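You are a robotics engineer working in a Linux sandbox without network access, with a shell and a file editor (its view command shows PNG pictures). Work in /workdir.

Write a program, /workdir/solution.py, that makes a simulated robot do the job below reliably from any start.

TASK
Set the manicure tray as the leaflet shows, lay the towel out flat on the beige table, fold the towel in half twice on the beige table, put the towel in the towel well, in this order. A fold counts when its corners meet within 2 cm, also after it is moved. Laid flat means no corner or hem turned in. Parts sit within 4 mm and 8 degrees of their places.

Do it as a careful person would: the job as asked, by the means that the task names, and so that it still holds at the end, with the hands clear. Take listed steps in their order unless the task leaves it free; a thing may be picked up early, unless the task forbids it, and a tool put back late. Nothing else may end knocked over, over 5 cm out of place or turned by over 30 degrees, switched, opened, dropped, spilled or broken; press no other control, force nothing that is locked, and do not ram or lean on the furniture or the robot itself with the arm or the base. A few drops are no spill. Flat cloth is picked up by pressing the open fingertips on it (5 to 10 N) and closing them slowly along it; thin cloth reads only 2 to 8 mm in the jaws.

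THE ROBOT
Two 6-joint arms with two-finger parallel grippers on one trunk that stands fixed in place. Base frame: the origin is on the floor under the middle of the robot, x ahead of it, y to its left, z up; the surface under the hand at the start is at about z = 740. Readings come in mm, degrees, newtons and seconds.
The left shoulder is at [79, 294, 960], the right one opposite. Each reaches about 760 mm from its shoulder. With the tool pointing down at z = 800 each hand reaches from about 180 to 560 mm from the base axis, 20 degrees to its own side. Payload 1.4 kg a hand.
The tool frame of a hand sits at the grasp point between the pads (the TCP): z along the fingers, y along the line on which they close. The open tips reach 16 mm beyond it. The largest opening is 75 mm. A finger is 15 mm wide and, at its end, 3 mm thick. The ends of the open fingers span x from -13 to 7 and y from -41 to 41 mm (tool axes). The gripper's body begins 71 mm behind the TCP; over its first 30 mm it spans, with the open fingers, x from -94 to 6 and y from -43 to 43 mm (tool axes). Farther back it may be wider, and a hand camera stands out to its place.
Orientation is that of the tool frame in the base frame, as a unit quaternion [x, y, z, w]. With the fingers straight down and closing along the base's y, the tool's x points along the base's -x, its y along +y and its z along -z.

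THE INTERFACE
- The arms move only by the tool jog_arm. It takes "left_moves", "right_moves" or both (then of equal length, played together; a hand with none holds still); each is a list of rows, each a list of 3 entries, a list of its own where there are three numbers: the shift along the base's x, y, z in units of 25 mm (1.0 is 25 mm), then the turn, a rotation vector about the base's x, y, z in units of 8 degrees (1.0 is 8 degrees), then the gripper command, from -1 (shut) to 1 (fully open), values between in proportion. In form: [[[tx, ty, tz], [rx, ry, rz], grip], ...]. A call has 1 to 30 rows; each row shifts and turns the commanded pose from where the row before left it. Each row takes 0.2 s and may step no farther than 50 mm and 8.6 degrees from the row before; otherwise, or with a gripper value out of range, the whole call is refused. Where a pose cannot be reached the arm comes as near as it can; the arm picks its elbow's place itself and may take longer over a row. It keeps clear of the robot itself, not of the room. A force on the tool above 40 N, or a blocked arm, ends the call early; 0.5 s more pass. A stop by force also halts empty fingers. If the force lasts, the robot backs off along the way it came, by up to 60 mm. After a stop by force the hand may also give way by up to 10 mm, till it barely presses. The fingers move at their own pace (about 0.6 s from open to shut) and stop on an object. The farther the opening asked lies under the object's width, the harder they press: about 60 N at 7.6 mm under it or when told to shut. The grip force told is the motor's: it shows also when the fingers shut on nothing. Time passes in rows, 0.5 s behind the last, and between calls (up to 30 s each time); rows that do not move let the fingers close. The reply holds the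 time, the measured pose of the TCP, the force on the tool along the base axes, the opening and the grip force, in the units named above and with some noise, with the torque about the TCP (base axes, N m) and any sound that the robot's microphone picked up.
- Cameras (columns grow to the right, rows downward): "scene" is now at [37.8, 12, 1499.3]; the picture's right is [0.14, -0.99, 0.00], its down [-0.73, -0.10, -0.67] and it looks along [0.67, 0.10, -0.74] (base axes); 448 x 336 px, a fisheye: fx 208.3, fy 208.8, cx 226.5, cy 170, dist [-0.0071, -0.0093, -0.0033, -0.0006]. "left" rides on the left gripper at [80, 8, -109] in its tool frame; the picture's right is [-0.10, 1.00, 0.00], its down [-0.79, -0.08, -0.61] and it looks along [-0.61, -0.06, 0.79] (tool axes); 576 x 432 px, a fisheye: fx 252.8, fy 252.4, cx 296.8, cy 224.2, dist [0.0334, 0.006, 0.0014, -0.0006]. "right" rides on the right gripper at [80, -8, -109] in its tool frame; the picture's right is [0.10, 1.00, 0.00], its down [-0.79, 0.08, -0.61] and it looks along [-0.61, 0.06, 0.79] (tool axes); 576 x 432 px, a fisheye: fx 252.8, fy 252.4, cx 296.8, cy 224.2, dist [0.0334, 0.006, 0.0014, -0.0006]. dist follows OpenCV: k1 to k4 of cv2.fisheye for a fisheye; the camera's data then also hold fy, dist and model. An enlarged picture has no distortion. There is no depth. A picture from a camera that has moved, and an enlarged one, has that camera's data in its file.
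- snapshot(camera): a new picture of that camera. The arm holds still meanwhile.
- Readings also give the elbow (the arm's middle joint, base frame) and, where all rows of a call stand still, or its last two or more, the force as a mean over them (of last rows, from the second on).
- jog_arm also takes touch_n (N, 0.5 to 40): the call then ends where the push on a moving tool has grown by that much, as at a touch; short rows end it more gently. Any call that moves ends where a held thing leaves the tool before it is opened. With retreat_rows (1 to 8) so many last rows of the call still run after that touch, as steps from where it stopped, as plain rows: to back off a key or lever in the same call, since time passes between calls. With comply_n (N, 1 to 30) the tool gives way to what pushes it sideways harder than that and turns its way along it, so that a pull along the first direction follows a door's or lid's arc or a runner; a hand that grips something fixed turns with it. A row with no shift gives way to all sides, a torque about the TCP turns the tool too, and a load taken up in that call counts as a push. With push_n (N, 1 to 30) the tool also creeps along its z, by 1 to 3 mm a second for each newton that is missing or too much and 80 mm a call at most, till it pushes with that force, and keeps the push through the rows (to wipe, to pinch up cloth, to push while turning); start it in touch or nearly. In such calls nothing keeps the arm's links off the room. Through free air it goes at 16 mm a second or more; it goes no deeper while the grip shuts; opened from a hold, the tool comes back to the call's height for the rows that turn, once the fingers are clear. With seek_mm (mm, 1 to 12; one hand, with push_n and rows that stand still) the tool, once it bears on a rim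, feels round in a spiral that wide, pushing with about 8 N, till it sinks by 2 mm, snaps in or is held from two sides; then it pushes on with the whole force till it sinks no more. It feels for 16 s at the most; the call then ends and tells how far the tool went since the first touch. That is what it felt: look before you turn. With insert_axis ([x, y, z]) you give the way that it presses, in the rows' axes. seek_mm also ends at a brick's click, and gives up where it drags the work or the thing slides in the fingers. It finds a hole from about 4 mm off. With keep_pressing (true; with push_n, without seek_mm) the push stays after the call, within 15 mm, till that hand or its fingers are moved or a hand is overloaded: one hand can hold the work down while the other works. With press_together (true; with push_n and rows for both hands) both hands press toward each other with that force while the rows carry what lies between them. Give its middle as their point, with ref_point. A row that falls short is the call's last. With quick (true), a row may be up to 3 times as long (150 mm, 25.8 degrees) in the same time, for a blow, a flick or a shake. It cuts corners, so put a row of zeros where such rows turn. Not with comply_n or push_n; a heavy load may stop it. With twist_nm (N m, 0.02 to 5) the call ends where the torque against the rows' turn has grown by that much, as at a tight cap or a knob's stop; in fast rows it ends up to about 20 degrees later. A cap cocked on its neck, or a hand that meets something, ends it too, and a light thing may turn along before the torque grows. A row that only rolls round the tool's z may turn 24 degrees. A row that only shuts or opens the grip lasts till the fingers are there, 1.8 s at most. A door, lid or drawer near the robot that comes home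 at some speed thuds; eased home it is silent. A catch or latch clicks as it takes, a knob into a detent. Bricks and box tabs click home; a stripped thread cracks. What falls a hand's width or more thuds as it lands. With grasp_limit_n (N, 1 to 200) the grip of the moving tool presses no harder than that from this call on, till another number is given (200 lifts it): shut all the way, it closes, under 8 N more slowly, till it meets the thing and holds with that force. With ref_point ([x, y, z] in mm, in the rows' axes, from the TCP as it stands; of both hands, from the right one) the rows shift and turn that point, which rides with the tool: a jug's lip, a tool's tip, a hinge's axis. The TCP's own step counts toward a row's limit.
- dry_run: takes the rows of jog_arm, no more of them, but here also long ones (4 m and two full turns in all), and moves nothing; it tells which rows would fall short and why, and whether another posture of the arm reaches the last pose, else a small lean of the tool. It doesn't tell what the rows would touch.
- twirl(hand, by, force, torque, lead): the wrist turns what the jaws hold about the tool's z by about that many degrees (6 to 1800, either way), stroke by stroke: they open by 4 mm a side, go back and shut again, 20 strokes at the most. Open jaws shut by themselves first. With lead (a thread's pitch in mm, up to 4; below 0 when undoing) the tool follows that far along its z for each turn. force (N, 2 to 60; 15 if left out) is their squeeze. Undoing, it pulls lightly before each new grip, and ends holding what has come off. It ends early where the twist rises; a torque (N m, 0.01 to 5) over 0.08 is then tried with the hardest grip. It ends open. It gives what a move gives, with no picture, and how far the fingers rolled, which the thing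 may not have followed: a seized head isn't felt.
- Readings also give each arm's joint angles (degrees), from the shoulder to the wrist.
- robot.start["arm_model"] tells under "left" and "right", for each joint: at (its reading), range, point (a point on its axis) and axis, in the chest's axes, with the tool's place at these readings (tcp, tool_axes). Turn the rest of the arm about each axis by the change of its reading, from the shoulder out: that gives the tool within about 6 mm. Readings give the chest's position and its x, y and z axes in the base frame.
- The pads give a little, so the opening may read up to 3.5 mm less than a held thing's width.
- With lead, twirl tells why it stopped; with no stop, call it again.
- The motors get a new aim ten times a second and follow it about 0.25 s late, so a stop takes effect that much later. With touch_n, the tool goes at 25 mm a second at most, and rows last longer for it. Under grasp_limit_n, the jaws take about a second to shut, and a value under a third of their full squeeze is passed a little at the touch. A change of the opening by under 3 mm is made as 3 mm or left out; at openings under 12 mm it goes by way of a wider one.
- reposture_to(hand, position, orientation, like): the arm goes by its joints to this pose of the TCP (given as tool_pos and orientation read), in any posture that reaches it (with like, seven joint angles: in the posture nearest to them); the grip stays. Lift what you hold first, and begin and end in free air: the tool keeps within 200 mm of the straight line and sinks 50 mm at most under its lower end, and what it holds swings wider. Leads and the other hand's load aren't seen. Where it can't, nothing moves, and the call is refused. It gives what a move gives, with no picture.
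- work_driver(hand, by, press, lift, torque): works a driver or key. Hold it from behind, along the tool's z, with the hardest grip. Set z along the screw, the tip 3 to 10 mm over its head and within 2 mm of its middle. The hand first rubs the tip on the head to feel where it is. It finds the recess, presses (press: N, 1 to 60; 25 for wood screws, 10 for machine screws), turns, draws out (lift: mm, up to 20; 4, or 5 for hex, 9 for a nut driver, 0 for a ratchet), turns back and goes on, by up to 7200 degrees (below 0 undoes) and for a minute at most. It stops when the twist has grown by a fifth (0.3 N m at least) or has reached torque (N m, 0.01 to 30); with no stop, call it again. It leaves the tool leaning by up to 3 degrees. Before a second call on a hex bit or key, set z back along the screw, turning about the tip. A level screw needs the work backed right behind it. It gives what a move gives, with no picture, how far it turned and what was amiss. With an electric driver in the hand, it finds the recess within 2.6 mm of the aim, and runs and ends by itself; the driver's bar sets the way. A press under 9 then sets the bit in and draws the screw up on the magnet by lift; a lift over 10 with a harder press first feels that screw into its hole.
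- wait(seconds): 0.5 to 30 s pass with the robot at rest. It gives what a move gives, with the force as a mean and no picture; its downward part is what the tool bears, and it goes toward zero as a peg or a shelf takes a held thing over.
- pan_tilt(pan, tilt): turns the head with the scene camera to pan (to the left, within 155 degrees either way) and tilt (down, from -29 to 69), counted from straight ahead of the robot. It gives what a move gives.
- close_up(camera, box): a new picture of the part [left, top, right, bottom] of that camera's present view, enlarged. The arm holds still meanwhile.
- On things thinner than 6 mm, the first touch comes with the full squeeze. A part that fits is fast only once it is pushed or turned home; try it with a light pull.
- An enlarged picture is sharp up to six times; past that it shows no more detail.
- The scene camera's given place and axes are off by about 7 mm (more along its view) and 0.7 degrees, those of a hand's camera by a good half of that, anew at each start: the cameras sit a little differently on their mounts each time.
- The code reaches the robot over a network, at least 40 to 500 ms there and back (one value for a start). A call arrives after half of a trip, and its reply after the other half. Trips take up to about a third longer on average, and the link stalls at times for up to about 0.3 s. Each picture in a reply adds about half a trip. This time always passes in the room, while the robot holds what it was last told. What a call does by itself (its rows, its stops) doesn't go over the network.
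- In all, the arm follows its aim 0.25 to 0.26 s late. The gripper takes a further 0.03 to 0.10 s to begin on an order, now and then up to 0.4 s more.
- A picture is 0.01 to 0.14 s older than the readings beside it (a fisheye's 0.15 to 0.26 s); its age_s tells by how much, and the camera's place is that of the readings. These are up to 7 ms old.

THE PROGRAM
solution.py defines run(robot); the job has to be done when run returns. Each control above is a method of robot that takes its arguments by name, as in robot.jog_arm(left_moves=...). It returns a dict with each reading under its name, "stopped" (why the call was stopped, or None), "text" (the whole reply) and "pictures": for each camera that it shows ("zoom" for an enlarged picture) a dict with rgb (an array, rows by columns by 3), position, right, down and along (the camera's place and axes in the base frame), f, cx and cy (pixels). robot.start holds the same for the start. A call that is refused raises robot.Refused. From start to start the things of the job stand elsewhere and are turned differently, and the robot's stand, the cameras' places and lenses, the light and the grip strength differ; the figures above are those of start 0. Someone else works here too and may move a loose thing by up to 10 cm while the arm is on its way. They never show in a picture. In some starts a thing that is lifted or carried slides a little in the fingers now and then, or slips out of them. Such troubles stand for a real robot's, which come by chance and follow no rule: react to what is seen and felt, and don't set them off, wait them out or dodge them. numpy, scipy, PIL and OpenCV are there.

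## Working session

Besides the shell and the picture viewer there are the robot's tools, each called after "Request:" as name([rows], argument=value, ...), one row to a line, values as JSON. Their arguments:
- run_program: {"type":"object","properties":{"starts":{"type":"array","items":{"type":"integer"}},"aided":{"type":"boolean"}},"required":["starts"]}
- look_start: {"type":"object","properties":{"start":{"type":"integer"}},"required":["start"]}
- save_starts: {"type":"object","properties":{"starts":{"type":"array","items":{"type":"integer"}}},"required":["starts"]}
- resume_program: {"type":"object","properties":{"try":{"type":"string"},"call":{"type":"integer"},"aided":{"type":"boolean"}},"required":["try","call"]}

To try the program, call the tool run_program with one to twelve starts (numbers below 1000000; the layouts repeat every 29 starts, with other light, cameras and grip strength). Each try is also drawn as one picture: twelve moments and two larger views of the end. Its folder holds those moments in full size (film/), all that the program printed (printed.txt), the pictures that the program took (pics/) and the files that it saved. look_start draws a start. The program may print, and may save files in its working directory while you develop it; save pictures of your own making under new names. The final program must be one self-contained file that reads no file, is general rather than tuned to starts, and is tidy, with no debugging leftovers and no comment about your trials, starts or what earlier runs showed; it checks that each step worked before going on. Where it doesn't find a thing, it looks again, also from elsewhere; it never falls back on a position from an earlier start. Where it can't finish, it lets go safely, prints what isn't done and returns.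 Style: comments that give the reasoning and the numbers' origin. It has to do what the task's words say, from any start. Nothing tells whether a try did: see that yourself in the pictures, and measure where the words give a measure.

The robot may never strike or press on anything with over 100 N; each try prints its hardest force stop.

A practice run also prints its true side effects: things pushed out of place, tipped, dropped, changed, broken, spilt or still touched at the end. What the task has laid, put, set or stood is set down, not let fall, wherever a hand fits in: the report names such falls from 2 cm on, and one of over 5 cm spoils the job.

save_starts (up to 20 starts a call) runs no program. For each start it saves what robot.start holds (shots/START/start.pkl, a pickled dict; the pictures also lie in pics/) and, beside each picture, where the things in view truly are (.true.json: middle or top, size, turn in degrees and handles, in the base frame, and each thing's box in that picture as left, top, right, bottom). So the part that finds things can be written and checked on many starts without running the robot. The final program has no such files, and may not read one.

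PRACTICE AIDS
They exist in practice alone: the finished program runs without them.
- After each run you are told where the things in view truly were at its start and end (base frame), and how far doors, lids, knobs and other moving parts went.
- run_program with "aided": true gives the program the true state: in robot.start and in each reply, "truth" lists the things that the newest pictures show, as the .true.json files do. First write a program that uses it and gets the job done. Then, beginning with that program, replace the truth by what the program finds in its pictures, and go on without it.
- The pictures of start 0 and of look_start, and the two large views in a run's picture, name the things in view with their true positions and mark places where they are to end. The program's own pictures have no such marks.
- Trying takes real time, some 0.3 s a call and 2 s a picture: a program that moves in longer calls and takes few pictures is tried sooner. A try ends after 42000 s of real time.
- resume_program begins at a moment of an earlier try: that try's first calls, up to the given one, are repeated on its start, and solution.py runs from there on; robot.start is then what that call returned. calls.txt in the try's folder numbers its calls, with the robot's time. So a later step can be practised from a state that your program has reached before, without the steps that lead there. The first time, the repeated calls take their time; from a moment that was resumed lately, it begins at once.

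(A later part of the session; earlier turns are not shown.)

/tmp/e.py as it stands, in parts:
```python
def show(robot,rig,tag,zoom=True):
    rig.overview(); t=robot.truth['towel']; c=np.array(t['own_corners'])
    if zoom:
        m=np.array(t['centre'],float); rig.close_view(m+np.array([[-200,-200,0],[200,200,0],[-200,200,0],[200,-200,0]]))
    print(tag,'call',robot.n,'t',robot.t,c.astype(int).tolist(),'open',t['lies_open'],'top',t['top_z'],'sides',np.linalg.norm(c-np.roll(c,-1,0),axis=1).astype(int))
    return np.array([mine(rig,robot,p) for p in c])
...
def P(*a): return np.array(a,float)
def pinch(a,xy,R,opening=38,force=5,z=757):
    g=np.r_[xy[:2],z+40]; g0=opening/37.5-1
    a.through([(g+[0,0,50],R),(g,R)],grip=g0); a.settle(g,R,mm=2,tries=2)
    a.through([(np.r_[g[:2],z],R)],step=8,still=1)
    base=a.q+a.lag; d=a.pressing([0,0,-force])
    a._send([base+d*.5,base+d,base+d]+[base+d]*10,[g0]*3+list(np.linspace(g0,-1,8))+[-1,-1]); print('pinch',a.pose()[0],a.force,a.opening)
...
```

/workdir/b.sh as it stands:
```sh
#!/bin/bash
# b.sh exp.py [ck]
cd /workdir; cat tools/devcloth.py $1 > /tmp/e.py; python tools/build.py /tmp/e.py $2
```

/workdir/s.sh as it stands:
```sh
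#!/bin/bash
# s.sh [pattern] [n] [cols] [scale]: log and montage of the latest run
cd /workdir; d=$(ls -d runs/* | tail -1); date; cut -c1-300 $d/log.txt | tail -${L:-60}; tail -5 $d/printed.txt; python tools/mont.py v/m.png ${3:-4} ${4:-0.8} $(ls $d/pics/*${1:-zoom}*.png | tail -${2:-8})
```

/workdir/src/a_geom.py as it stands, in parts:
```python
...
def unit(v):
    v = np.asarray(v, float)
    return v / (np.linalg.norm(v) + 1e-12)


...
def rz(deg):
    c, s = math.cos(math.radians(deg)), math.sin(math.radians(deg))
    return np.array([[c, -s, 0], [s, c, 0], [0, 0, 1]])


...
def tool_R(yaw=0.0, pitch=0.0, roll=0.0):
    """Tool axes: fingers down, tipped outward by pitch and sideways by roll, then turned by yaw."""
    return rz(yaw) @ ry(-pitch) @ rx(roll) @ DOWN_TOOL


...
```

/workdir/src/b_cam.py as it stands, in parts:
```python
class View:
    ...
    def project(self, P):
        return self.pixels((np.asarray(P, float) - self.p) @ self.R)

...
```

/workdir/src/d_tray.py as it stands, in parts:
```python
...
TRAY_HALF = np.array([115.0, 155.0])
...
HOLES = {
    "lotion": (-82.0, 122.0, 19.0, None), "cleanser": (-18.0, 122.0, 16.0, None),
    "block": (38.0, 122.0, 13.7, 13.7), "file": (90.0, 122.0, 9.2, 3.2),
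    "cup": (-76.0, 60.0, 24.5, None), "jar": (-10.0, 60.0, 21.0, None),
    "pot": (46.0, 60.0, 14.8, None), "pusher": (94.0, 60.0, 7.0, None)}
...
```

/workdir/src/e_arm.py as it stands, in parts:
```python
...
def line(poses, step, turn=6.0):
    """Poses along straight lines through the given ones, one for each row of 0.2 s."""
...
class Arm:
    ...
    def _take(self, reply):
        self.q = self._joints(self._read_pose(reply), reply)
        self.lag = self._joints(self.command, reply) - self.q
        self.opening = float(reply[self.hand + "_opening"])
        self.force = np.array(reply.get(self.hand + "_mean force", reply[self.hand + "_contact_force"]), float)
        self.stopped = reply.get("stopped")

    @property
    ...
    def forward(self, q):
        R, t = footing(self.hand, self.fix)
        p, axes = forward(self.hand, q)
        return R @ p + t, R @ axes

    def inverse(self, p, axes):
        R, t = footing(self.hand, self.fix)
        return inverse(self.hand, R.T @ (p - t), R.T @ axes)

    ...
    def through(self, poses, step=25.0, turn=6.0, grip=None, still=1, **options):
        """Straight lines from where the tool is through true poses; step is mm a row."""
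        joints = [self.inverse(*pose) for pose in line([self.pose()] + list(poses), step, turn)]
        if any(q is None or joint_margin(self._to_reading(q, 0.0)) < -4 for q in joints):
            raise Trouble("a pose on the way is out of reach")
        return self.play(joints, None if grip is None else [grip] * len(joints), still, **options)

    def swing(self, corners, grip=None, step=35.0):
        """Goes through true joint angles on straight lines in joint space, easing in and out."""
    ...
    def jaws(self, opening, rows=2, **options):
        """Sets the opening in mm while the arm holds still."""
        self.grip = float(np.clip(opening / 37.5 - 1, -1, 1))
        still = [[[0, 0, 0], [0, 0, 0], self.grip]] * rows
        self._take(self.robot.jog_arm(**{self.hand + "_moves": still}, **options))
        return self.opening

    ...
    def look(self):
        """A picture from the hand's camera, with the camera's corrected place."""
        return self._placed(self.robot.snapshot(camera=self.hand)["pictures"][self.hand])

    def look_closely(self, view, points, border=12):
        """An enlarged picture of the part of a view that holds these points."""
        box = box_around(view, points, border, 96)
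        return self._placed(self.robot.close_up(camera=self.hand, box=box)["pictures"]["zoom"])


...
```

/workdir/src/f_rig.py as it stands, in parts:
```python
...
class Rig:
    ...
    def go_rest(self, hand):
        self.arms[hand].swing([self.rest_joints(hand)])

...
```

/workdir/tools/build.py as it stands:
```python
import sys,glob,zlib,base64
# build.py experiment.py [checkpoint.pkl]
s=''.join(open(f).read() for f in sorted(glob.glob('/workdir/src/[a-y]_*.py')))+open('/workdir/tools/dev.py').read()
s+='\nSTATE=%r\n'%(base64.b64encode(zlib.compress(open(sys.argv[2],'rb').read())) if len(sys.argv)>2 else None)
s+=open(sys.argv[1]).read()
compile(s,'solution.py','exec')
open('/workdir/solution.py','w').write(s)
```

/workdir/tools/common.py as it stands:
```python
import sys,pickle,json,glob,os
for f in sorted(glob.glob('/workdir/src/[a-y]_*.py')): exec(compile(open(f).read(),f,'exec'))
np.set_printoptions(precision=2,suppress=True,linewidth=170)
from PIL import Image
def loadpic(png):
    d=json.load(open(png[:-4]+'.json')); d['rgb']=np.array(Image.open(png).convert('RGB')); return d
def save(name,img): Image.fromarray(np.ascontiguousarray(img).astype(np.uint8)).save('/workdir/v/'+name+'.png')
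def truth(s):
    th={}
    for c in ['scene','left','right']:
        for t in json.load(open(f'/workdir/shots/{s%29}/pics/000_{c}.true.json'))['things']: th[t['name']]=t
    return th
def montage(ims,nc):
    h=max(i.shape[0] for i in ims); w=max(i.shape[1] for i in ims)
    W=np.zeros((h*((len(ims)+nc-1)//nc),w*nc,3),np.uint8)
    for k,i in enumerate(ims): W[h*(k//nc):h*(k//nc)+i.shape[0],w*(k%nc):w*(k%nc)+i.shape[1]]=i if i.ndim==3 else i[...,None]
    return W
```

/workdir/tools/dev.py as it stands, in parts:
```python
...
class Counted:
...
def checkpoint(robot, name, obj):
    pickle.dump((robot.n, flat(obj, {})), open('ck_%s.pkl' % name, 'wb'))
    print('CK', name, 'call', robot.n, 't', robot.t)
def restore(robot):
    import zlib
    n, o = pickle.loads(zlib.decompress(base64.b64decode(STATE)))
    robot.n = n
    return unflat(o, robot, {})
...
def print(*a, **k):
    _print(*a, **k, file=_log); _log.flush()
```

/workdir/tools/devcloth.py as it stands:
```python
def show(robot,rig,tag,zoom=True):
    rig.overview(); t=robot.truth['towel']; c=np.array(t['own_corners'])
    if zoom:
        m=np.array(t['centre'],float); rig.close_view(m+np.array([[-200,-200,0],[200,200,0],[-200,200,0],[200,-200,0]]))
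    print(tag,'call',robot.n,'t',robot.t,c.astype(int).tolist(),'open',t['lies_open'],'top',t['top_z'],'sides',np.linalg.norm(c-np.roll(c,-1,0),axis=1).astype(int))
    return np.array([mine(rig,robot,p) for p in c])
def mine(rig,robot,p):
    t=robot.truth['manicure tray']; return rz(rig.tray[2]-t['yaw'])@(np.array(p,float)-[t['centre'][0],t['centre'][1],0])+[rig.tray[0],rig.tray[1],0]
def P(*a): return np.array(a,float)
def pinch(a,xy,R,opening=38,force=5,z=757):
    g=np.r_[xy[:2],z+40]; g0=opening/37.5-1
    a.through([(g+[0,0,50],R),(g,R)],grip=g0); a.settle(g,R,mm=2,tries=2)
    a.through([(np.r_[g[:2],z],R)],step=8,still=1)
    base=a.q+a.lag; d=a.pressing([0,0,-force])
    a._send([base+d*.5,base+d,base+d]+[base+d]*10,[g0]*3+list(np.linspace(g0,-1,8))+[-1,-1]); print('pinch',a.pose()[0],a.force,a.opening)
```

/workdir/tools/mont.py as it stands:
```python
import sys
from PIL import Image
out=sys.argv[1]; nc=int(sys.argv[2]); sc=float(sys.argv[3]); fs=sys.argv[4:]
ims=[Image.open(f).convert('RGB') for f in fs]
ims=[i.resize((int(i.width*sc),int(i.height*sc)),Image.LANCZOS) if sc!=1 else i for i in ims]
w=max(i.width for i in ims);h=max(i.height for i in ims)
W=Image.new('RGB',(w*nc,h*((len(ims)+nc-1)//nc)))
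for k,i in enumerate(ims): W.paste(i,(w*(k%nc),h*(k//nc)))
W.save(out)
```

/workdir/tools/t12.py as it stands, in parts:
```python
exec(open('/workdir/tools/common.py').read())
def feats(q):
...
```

```bash
cd /workdir && cut -c1-900 $(ls -d runs/* | tail -1)/log.txt
```

```text
{'stopped': None, 'left hand would fall short': "row 9, 10, 11, 12, 13, 14, 15, 16, 17 (row 9: the arm would meet the robot's body; short by 9.0 mm and 0.0 degrees; no clear posture reaches the last pose from here; it does with the tool turned by [-12.0, 27.0, 0.0] degrees about the base axes)", 'truth': [{'name': 'manicure tray', 'centre': [425.0, 16.0, 752.0], 'size': [230.0, 310.0, 24.0], 'yaw': -89.0, 'tilt': 0, 'foot_top_z': [740.0, 764.0]}, {'name': 'hand lotion bottle', 'centre': [605.0, -326.0, 768.0], 'size': [36.0, 36.0, 99.0], 'yaw': -117.0, 'tilt': 76, 'foot_top_z': [733.0, 804.0]}, {'name': 'cleanser bottle', 'centre': [430.0, -504.0, 782.0], 'size': [30.0, 30.0, 84.0], 'yaw': 74.0, 'tilt': 0, 'foot_top_z': [740.0, 824.0]}, {'name': 'shine block', 'centre': [542.0, -382.0, 782.0], 'size': [25.0, 25.0, 85.0], 'yaw': 152.0, 'tilt': 0, 'foot_top_z': [740.0, 825.0]}, {'name': 's
left hand would fall short: row 9, 10, 11, 12, 13, 14, 15, 16, 17 (row 9: the arm would meet the robot's body; short by 9.0 mm and 0.0 degrees; no clear posture reaches the last pose from here; it does with the tool turned by [-12.0, 27.0, 0.0] degrees about the base axes)
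120 0 0 0 left hand would fall short: row 22, 23, 24 (row 22: the arm would meet the robot's body; short by 12.0 mm and 0.0 degrees; no clear posture reaches the last pose from here)
120 0 20 0 left hand would fall short: row 9, 10, 11, 12, 13, 14, 15, 16, 17, 18, 19, 20, 21, 22, 23, 24 (row 9: the arm would meet the robot's body; short by 13.0 mm and 0.0 degrees; no clear posture reaches th
120 0 -20 0 left hand would fall short: row 23, 24 (row 23: the arm would meet the robot's body; short by 9.0 mm and 0.0 degrees; no clear posture reaches the last pose from here; it does with the tool turned by 
120 0 40 0 left hand would fall short: row 7, 8, 9, 10, 11, 12, 13, 14, 15, 16, 17, 18, 19, 20, 21, 22, 23, 24 (row 7: the arm would meet the robot's body; short by 10.0 mm and 0.0 degrees; no clear posture reac
120 0 0 90 left hand would fall short: row 16, 17, 18, 19, 20, 21, 22, 23, 24 (row 16: the arm would meet the robot's body; short by 7.0 mm and 0.0 degrees; no clear posture reaches the last pose from here)
120 0 0 -90 left hand would fall short: row 8, 9, 10, 11, 12, 13, 14, 15, 16, 17, 18, 19, 20, 21, 22, 23, 24 (row 8: joint 6 at its end (1 is at the shoulder); short by 11.0 mm and 0.0 degrees; no clear posture r
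120 0 -20 90 left hand would fall short: row 18, 19, 20, 21, 22, 23, 24 (row 18: the arm would meet the robot's body; short by 5.0 mm and 0.0 degrees; no clear posture reaches the last pose from here)
200 0 0 0 left hand would fall short: row 20, 21, 22, 23, 24 (row 20: the arm would meet the robot's body; short by 12.0 mm and 0.0 degrees; no clear posture reaches the last pose from here)
200 0 20 0 left hand would fall short: row 9, 10, 11, 12, 13, 14, 15, 16, 17, 18, 19, 20, 21, 22, 23, 24 (row 9: the arm would meet the robot's body; short by 12.0 mm and 0.0 degrees; no clear posture reaches th
200 0 -20 0 left hand would fall short: row 23, 24 (row 23: the arm would meet the robot's body; short by 9.0 mm and 0.0 degrees; no clear posture reaches the last pose from here; it does with the tool turned by 
200 0 40 0 left hand would fall short: row 7, 8, 9, 10, 11, 12, 13, 14, 15, 16, 17, 18, 19, 20, 21, 22, 23, 24 (row 7: the arm would meet the robot's body; short by 10.0 mm and 0.0 degrees; no clear posture reac
200 0 0 90 left hand would fall short: row 16, 17, 18, 19, 20, 21, 22, 23, 24 (row 16: the arm would meet the robot's body; short by 7.0 mm and 0.0 degrees; no clear posture reaches the last pose from here)
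200 0 0 -90 left hand would fall short: row 16, 17, 18, 19, 20, 21, 22, 23, 24 (row 16: the arm would meet the robot's body; short by 7.0 mm and 0.0 degrees; no clear posture reaches the last pose from here)
200 0 -20 90 left hand would fall short: row 18, 19, 20, 21, 22, 23, 24 (row 18: the arm would meet the robot's body; short by 5.0 mm and 0.0 degrees; no clear posture reaches the last pose from here)
300 0 0 0 left hand would fall short: row 18, 19, 20, 21, 22, 23, 24 (row 18: the arm would meet the robot's body; short by 6.0 mm and 0.0 degrees; no clear posture reaches the last pose from here)
300 0 20 0 left hand would fall short: row 9, 10, 11, 12, 13, 14, 15, 16, 17, 18, 19, 20, 21, 22, 23, 24 (row 9: the arm would meet the robot's body; short by 12.0 mm and 0.0 degrees; no clear posture reaches th
300 0 -20 0 left hand would fall short: row 23, 24 (row 23: the arm would meet the robot's body; short by 9.0 mm and 0.0 degrees; no clear posture reaches the last pose from here; it does with the tool turned by 
300 0 40 0 left hand would fall short: row 7, 8, 9, 10, 11, 12, 13, 14, 15, 16, 17, 18, 19, 20, 21, 22, 23, 24 (row 7: the arm would meet the robot's body; short by 10.0 mm and 0.0 degrees; no clear posture reac
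300 0 0 90 left hand would fall short: row 16, 17, 18, 19, 20, 21, 22, 23, 24 (row 16: the arm would meet the robot's body; short by 7.0 mm and 0.0 degrees; no clear posture reaches the last pose from here)
300 0 0 -90 left hand would fall short: row 16, 17, 18, 19, 20, 21, 22, 23, 24 (row 16: the arm would meet the robot's body; short by 7.0 mm and 0.0 degrees; no clear posture reaches the last pose from here)
300 0 -20 90 left hand would fall short: row 18, 19, 20, 21, 22, 23, 24 (row 18: the arm would meet the robot's body; short by 5.0 mm and 0.0 degrees; no clear posture reaches the last pose from here)
400 0 0 0 left hand would fall short: row 21, 22, 23, 24 (row 21: the arm would meet the robot's body; short by 6.0 mm and 0.0 degrees; no clear posture reaches the last pose from here)
400 0 20 0 left hand would fall short: row 9, 10, 11, 12, 13, 14, 15, 16, 17, 18, 19, 20, 21, 22, 23, 24 (row 9: the arm would meet the robot's body; short by 13.0 mm and 0.0 degrees; no clear posture reaches th
400 0 -20 0 left hand would fall short: row 23, 24 (row 23: the arm would meet the robot's body; short by 9.0 mm and 0.0 degrees; no clear posture reaches the last pose from here; it does with the tool turned by 
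400 0 40 0 left hand would fall short: row 7, 8, 9, 10, 11, 12, 13, 14, 15, 16, 17, 18, 19, 20, 21, 22, 23, 24 (row 7: the arm would meet the robot's body; short by 10.0 mm and 0.0 degrees; no clear posture reac
400 0 0 90 left hand would fall short: row 16, 17, 18, 19, 20, 21, 22, 23, 24 (row 16: the arm would meet the robot's body; short by 7.0 mm and 0.0 degrees; no clear posture reaches the last pose from here)
400 0 0 -90 left hand would fall short: row 16, 17, 18, 19, 20, 21, 22, 23, 24 (row 16: the arm would meet the robot's body; short by 7.0 mm and 0.0 degrees; no clear posture reaches the last pose from here)
400 0 -20 90 left hand would fall short: row 18, 19, 20, 21, 22, 23, 24 (row 18: the arm would meet the robot's body; short by 5.0 mm and 0.0 degrees; no clear posture reaches the last pose from here)
time_s: 129.1
left_tool_pos: [293.9, 199.0, 773.5]
left_orientation: [-0.184, 0.968, 0.056, 0.164]
left_contact_force: [4.8, -0.2, -1.5]
left_wrist_torque: [-0.01, 0.15, -0.06]
left_opening: 75.0
left_gripper_force: 0.1
left_joint angles: [27.1, 13.5, 0.0, 142.5, 12.7, 106.6, 47.0]
left_elbow: [132.9, 263.1, 1216.9]
left hand out of reach, approached as far as the arm can: row 8 (row 8: the arm would meet the robot's body; short by 15.0 mm and 0.0 degrees)
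right_tool_pos: [259.4, -299.1, 1250.3]
right_orientation: [0.001, 0.786, 0.001, 0.618]
right_contact_force: [-0.4, 0.5, 3.8]
right_wrist_torque: [0.05, 0.09, 0.05]
right_opening: 75.0
right_gripper_force: 0.2
right_joint angles: [0.8, -45.8, 0.0, 94.8, 54.7, 90.7, 0.3]
right_elbow: [-109.0, -302.0, 1144.0]
left joints allow a turn about the tool's z of: [0.0, -70.0]
chest position: [-0.1, -0.0, 960.0]
chest axes: [[1.0, 0.0, 0.0], [0.0, 1.0, 0.0], [0.0, 0.0, 1.0]]
head pan, tilt: [0.0, 60.0]
```

```bash
cd /workdir && python - <<'EOF'
s=open('/workdir/src/e_arm.py').read()
s=s.replace('''        self.stopped = reply.get("stopped")
''','''        short = [text for name, text in reply.items() if name.startswith(self.hand + " hand out of reach")]
        self.stopped = reply.get("stopped") or (short[0] if short else None)
''')
open('/workdir/src/e_arm.py','w').write(s)
EOF
cat > exp9.py <<'EOF'
def run(robot):
    robot=Counted(robot); rig=restore(robot); a=rig.arms['left']; b=rig.arms['right']
    c=show(robot,rig,'start',False)
    R=tool_R(-66,10); g=c[2]+22*unit([1,.45,0])
    a.swing([a.inverse(np.r_[g[:2]+[30,0],880],tool_R(-66,0))])
    pinch(a,g,R); a.look()
    a.through([(np.r_[g[:2]+[20,10],830],R),(P(400,260,1000),tool_R(0,22)@rz(66)),(P(440,260,1140),tool_R(0,40)@rz(66))],step=20,still=5); show(robot,rig,'hang')
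    b.swing([b.inverse(P(330,-100,1050),tool_R(55,75))]); v=b.look(); b.look_closely(v,np.array([[370,260,740],[520,260,1200.]]))
    a.through([(P(560,310,1080),tool_R(0,40)@rz(80)),(P(520,310,1000),tool_R(0,30)@rz(90)),(P(420,310,860),tool_R(0,10)@rz(90)),(P(270,310,770),tool_R(0,0)@rz(90))],step=15,still=3); show(robot,rig,'laid')
    a.jaws(50); a.through([(P(270,310,860),tool_R(-90,0))]); rig.go_rest('left'); show(robot,rig,'free')
    checkpoint(robot,'free',rig)
EOF
./b.sh exp9.py runs/011_start0/ck_cal.pkl
```

```text
(no output)
```

Request:
resume_program(try="011_start0", call=82, aided=true)

```text
start 0: the program ran to its end; ended at 168 s after 23 calls; force stops 0; side effects: none; picture: runs/016_start0/film.png
truly, at the start (base frame, mm): manicure tray middle [425.0, 16.0, 752.0], turned -89.0 degrees; hand lotion bottle middle [605.0, -326.0, 768.0], turned -117.0 degrees; cleanser bottle middle [430.0, -504.0, 782.0], turned 74.0 degrees; shine block middle [542.0, -382.0, 782.0], turned 152.0 degrees; salon file middle [522.0, -215.0, 805.0], turned -90.0 degrees; soaking cup middle [308.0, -430.0, 761.0], turned -95.0 degrees; cuticle cream jar middle [244.0, -225.0, 766.0], turned -176.0 degrees; dappen pot middle [470.0, -406.0, 758.0], turned 161.0 degrees; cuticle pusher middle [375.0, -295.0, 806.0], turned -90.0 degrees; towel middle [410.0, 228.0, 764.0], its own corners [[500.0, 294.0, 744.0], [417.0, 238.0, 743.0], [254.0, 177.0, 750.0], [454.0, 303.0, 762.0]], 28% lying open; beige table top [627.0, -390.0, 740.0], turned -90.0 degrees; towel well top [363.0, 15.0, 746.0], turned -89.0 degrees; manicure board middle [410.0, -255.0, 754.0], turned -90.0 degrees
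truly, at the end (base frame, mm): manicure tray middle [425.0, 16.0, 752.0], turned -89.0 degrees; soaking cup middle [308.0, -430.0, 761.0], turned -95.0 degrees; cuticle cream jar middle [244.0, -225.0, 766.0], turned -176.0 degrees; towel middle [443.0, 330.0, 753.0], its own corners [[428.0, 281.0, 743.0], [575.0, 235.0, 743.0], [257.0, 314.0, 743.0], [450.0, 318.0, 754.0]], 44% lying open; beige table top [627.0, -390.0, 740.0], turned -90.0 degrees; towel well top [363.0, 15.0, 746.0], turned -89.0 degrees; manicure board middle [410.0, -255.0, 754.0], turned -90.0 degrees
```

```bash
cd /workdir && ./s.sh
```

```text
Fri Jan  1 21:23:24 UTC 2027
start call 83 t 120.4 [[500, 294, 744], [417, 238, 743], [254, 177, 750], [454, 303, 762]] open 0.28 top 810.0 sides [100 174 236  50]
pinch [281.7 188.4 759.2] [ 0.1  0.6 13.2] 5.7
hang call 93 t 146.3 [[491, 277, 743], [459, 188, 808], [453, 266, 1110], [422, 217, 895]] open 0.12 top 1118.0 sides [114 311 222 177]
laid call 100 t 159.5 [[428, 282, 743], [575, 235, 743], [269, 318, 743], [449, 318, 754]] open 0.42 top 781.0 sides [154 317 180  43]
free call 105 t 167.9 [[428, 281, 743], [575, 235, 743], [257, 314, 743], [450, 318, 754]] open 0.44 top 781.0 sides [154 327 193  44]
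CK free call 105 t 167.9
```

View /workdir/v/m.png

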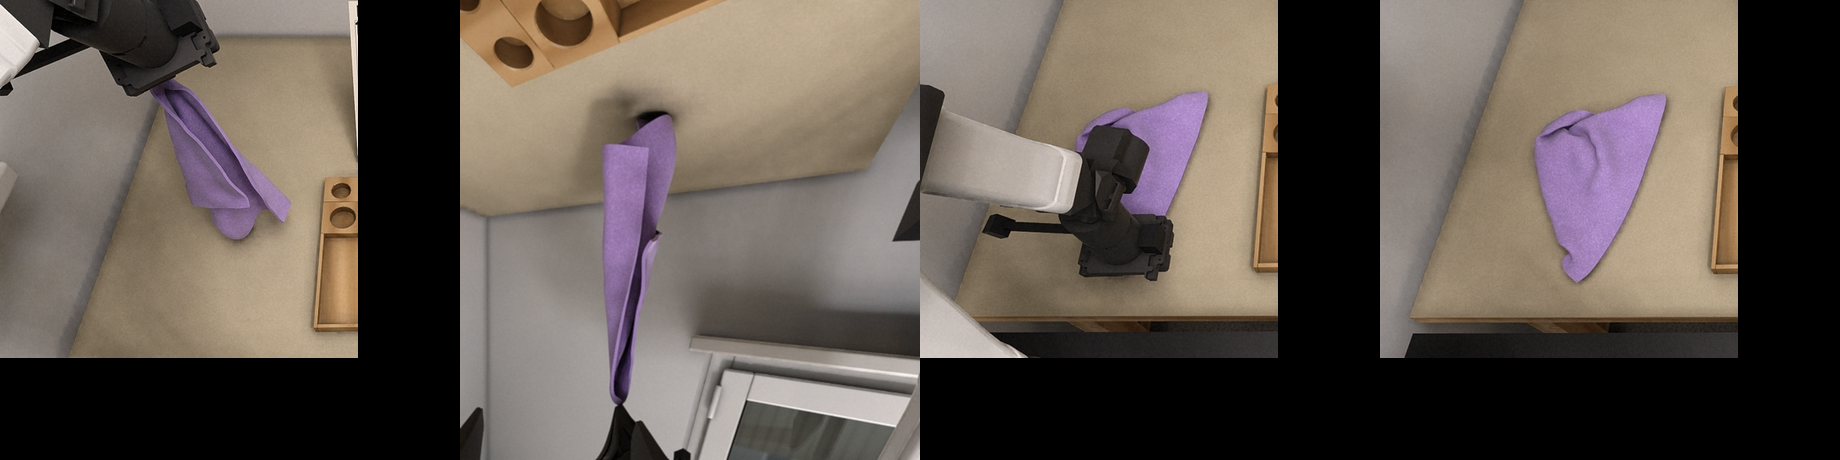

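```bash
cd /workdir && cat > tools/t13.py <<'EOF'
exec(open('/workdir/tools/common.py').read())
ims=[]
S=0.27
def px(p): return (int((620-p[1])*S),int((900-p[0])*S))
for s in range(29):
    th=truth(s); im=np.full((int(900*S),int(1400*S),3),90,np.uint8)
    def rect(c,half,yaw,col,th_=-1):
        pts=np.array([px(np.array(c[:2])+rz(yaw)[:2,:2]@(np.array(half)*k)) for k in ((1,1),(1,-1),(-1,-1),(-1,1))])
        cv2.fillPoly(im,[pts],col)
    t=th['beige table']; rect(t['top'],[915,412],-90,(215,205,180))
    tr=th['manicure tray']; rect(tr['centre'],TRAY_HALF,tr['yaw'],(190,140,70))
    for n,h in HOLES.items(): cv2.circle(im,px(np.array(tr['centre'][:2])+rz(tr['yaw'])[:2,:2]@h[:2]),int(h[2]*S),(200,0,0) if n in('lotion','cleanser','block','file','pusher') else (60,40,20),-1)
    b=th['manicure board']; rect(b['centre'],[70,150],b['yaw'],(110,130,160))
    rect([t['top'][0]+104,t['top'][1]+254],[200,50],-90,(255,255,255))
    for n,o in th.items():
        if 'tilt' in o and 'manicure' not in n: cv2.circle(im,px(o['centre']),4,(0,120,0),-1)
    cv2.circle(im,px(th['towel']['centre']),10,(150,80,200),-1)
    for r in (530,610,690): cv2.circle(im,px([60,-300]),int(r*S),(0,0,255),1)
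    cv2.circle(im,px([60,300]),int(530*S),(0,160,0),1)
    cv2.putText(im,str(s),(3,14),0,.5,(255,255,0),1); ims.append(im)
save('m',montage(ims,5))
EOF
python tools/t13.py
```

```text
(no output)
```

View /workdir/v/m.png

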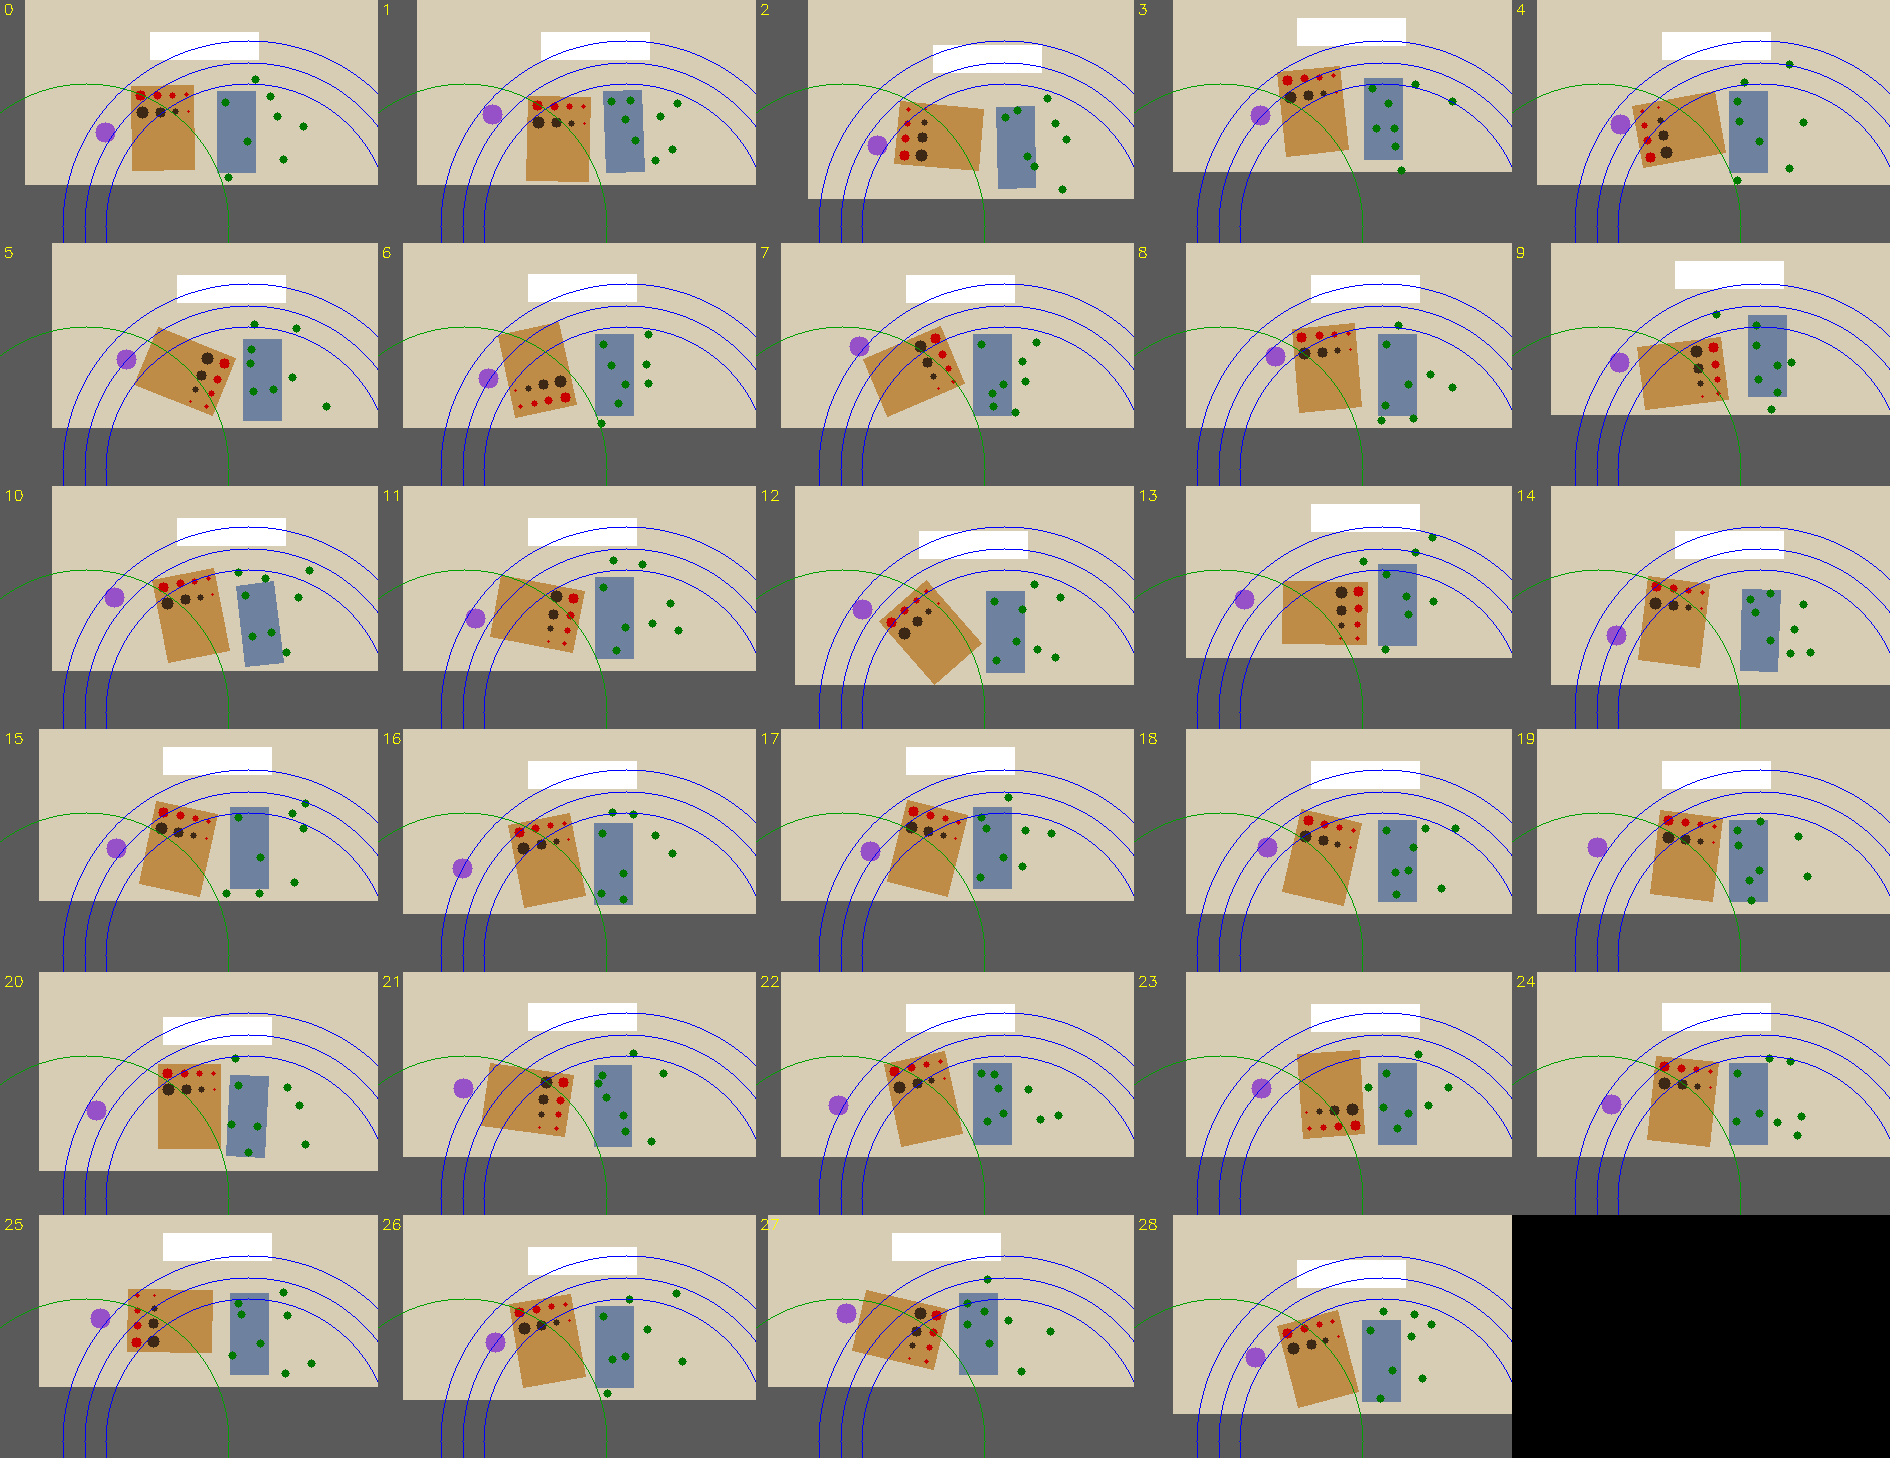

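```bash
cd /workdir && cat > tools/t14.py <<'EOF'
exec(open('/workdir/tools/common.py').read())
out=pickle.load(open('runs/010_start0/grip.pkl','rb')); ims=[]
for k,(q,d) in enumerate(out[:4]):
    v=object.__new__(View); v.__dict__=d; p,R=forward('right',q)
    e=(v.p-p)@R; print(k,e)
    # orthographic redraw on the tool plane that faces the camera
    a=np.arange(-120,120,.5); z=np.arange(30,-260,-.5); A,Z=np.meshgrid(a,z)
    if abs(e[1])>abs(e[0]): X=np.dstack([A,np.full_like(A,np.sign(e[1])*37),Z])
    else: X=np.dstack([np.full_like(A,0 if e[0]>0 else -44),A,Z])
    im=cv2.remap(v.rgb,v.project(X@R.T+p).astype(np.float32),None,1); im=(255*(im/255.)**.5).astype(np.uint8)
    for t in range(-120,120,20): cv2.line(im,((t+120)*2,0),((t+120)*2,580),(255,0,0) if t==0 else (0,160,255),1)
    for t in range(20,-260,-20): cv2.line(im,(0,(30-t)*2),(480,(30-t)*2),(255,0,0) if t==0 else (0,160,255),1)
    ims.append(im)
save('m',montage(ims,4))
EOF
python tools/t14.py
```

```text
0 [-476.25  162.36 -214.38]
1 [ 158.45  477.08 -211.33]
2 [-163.65 -477.2  -211.22]
3 [-475.2   161.29 -210.05]
```

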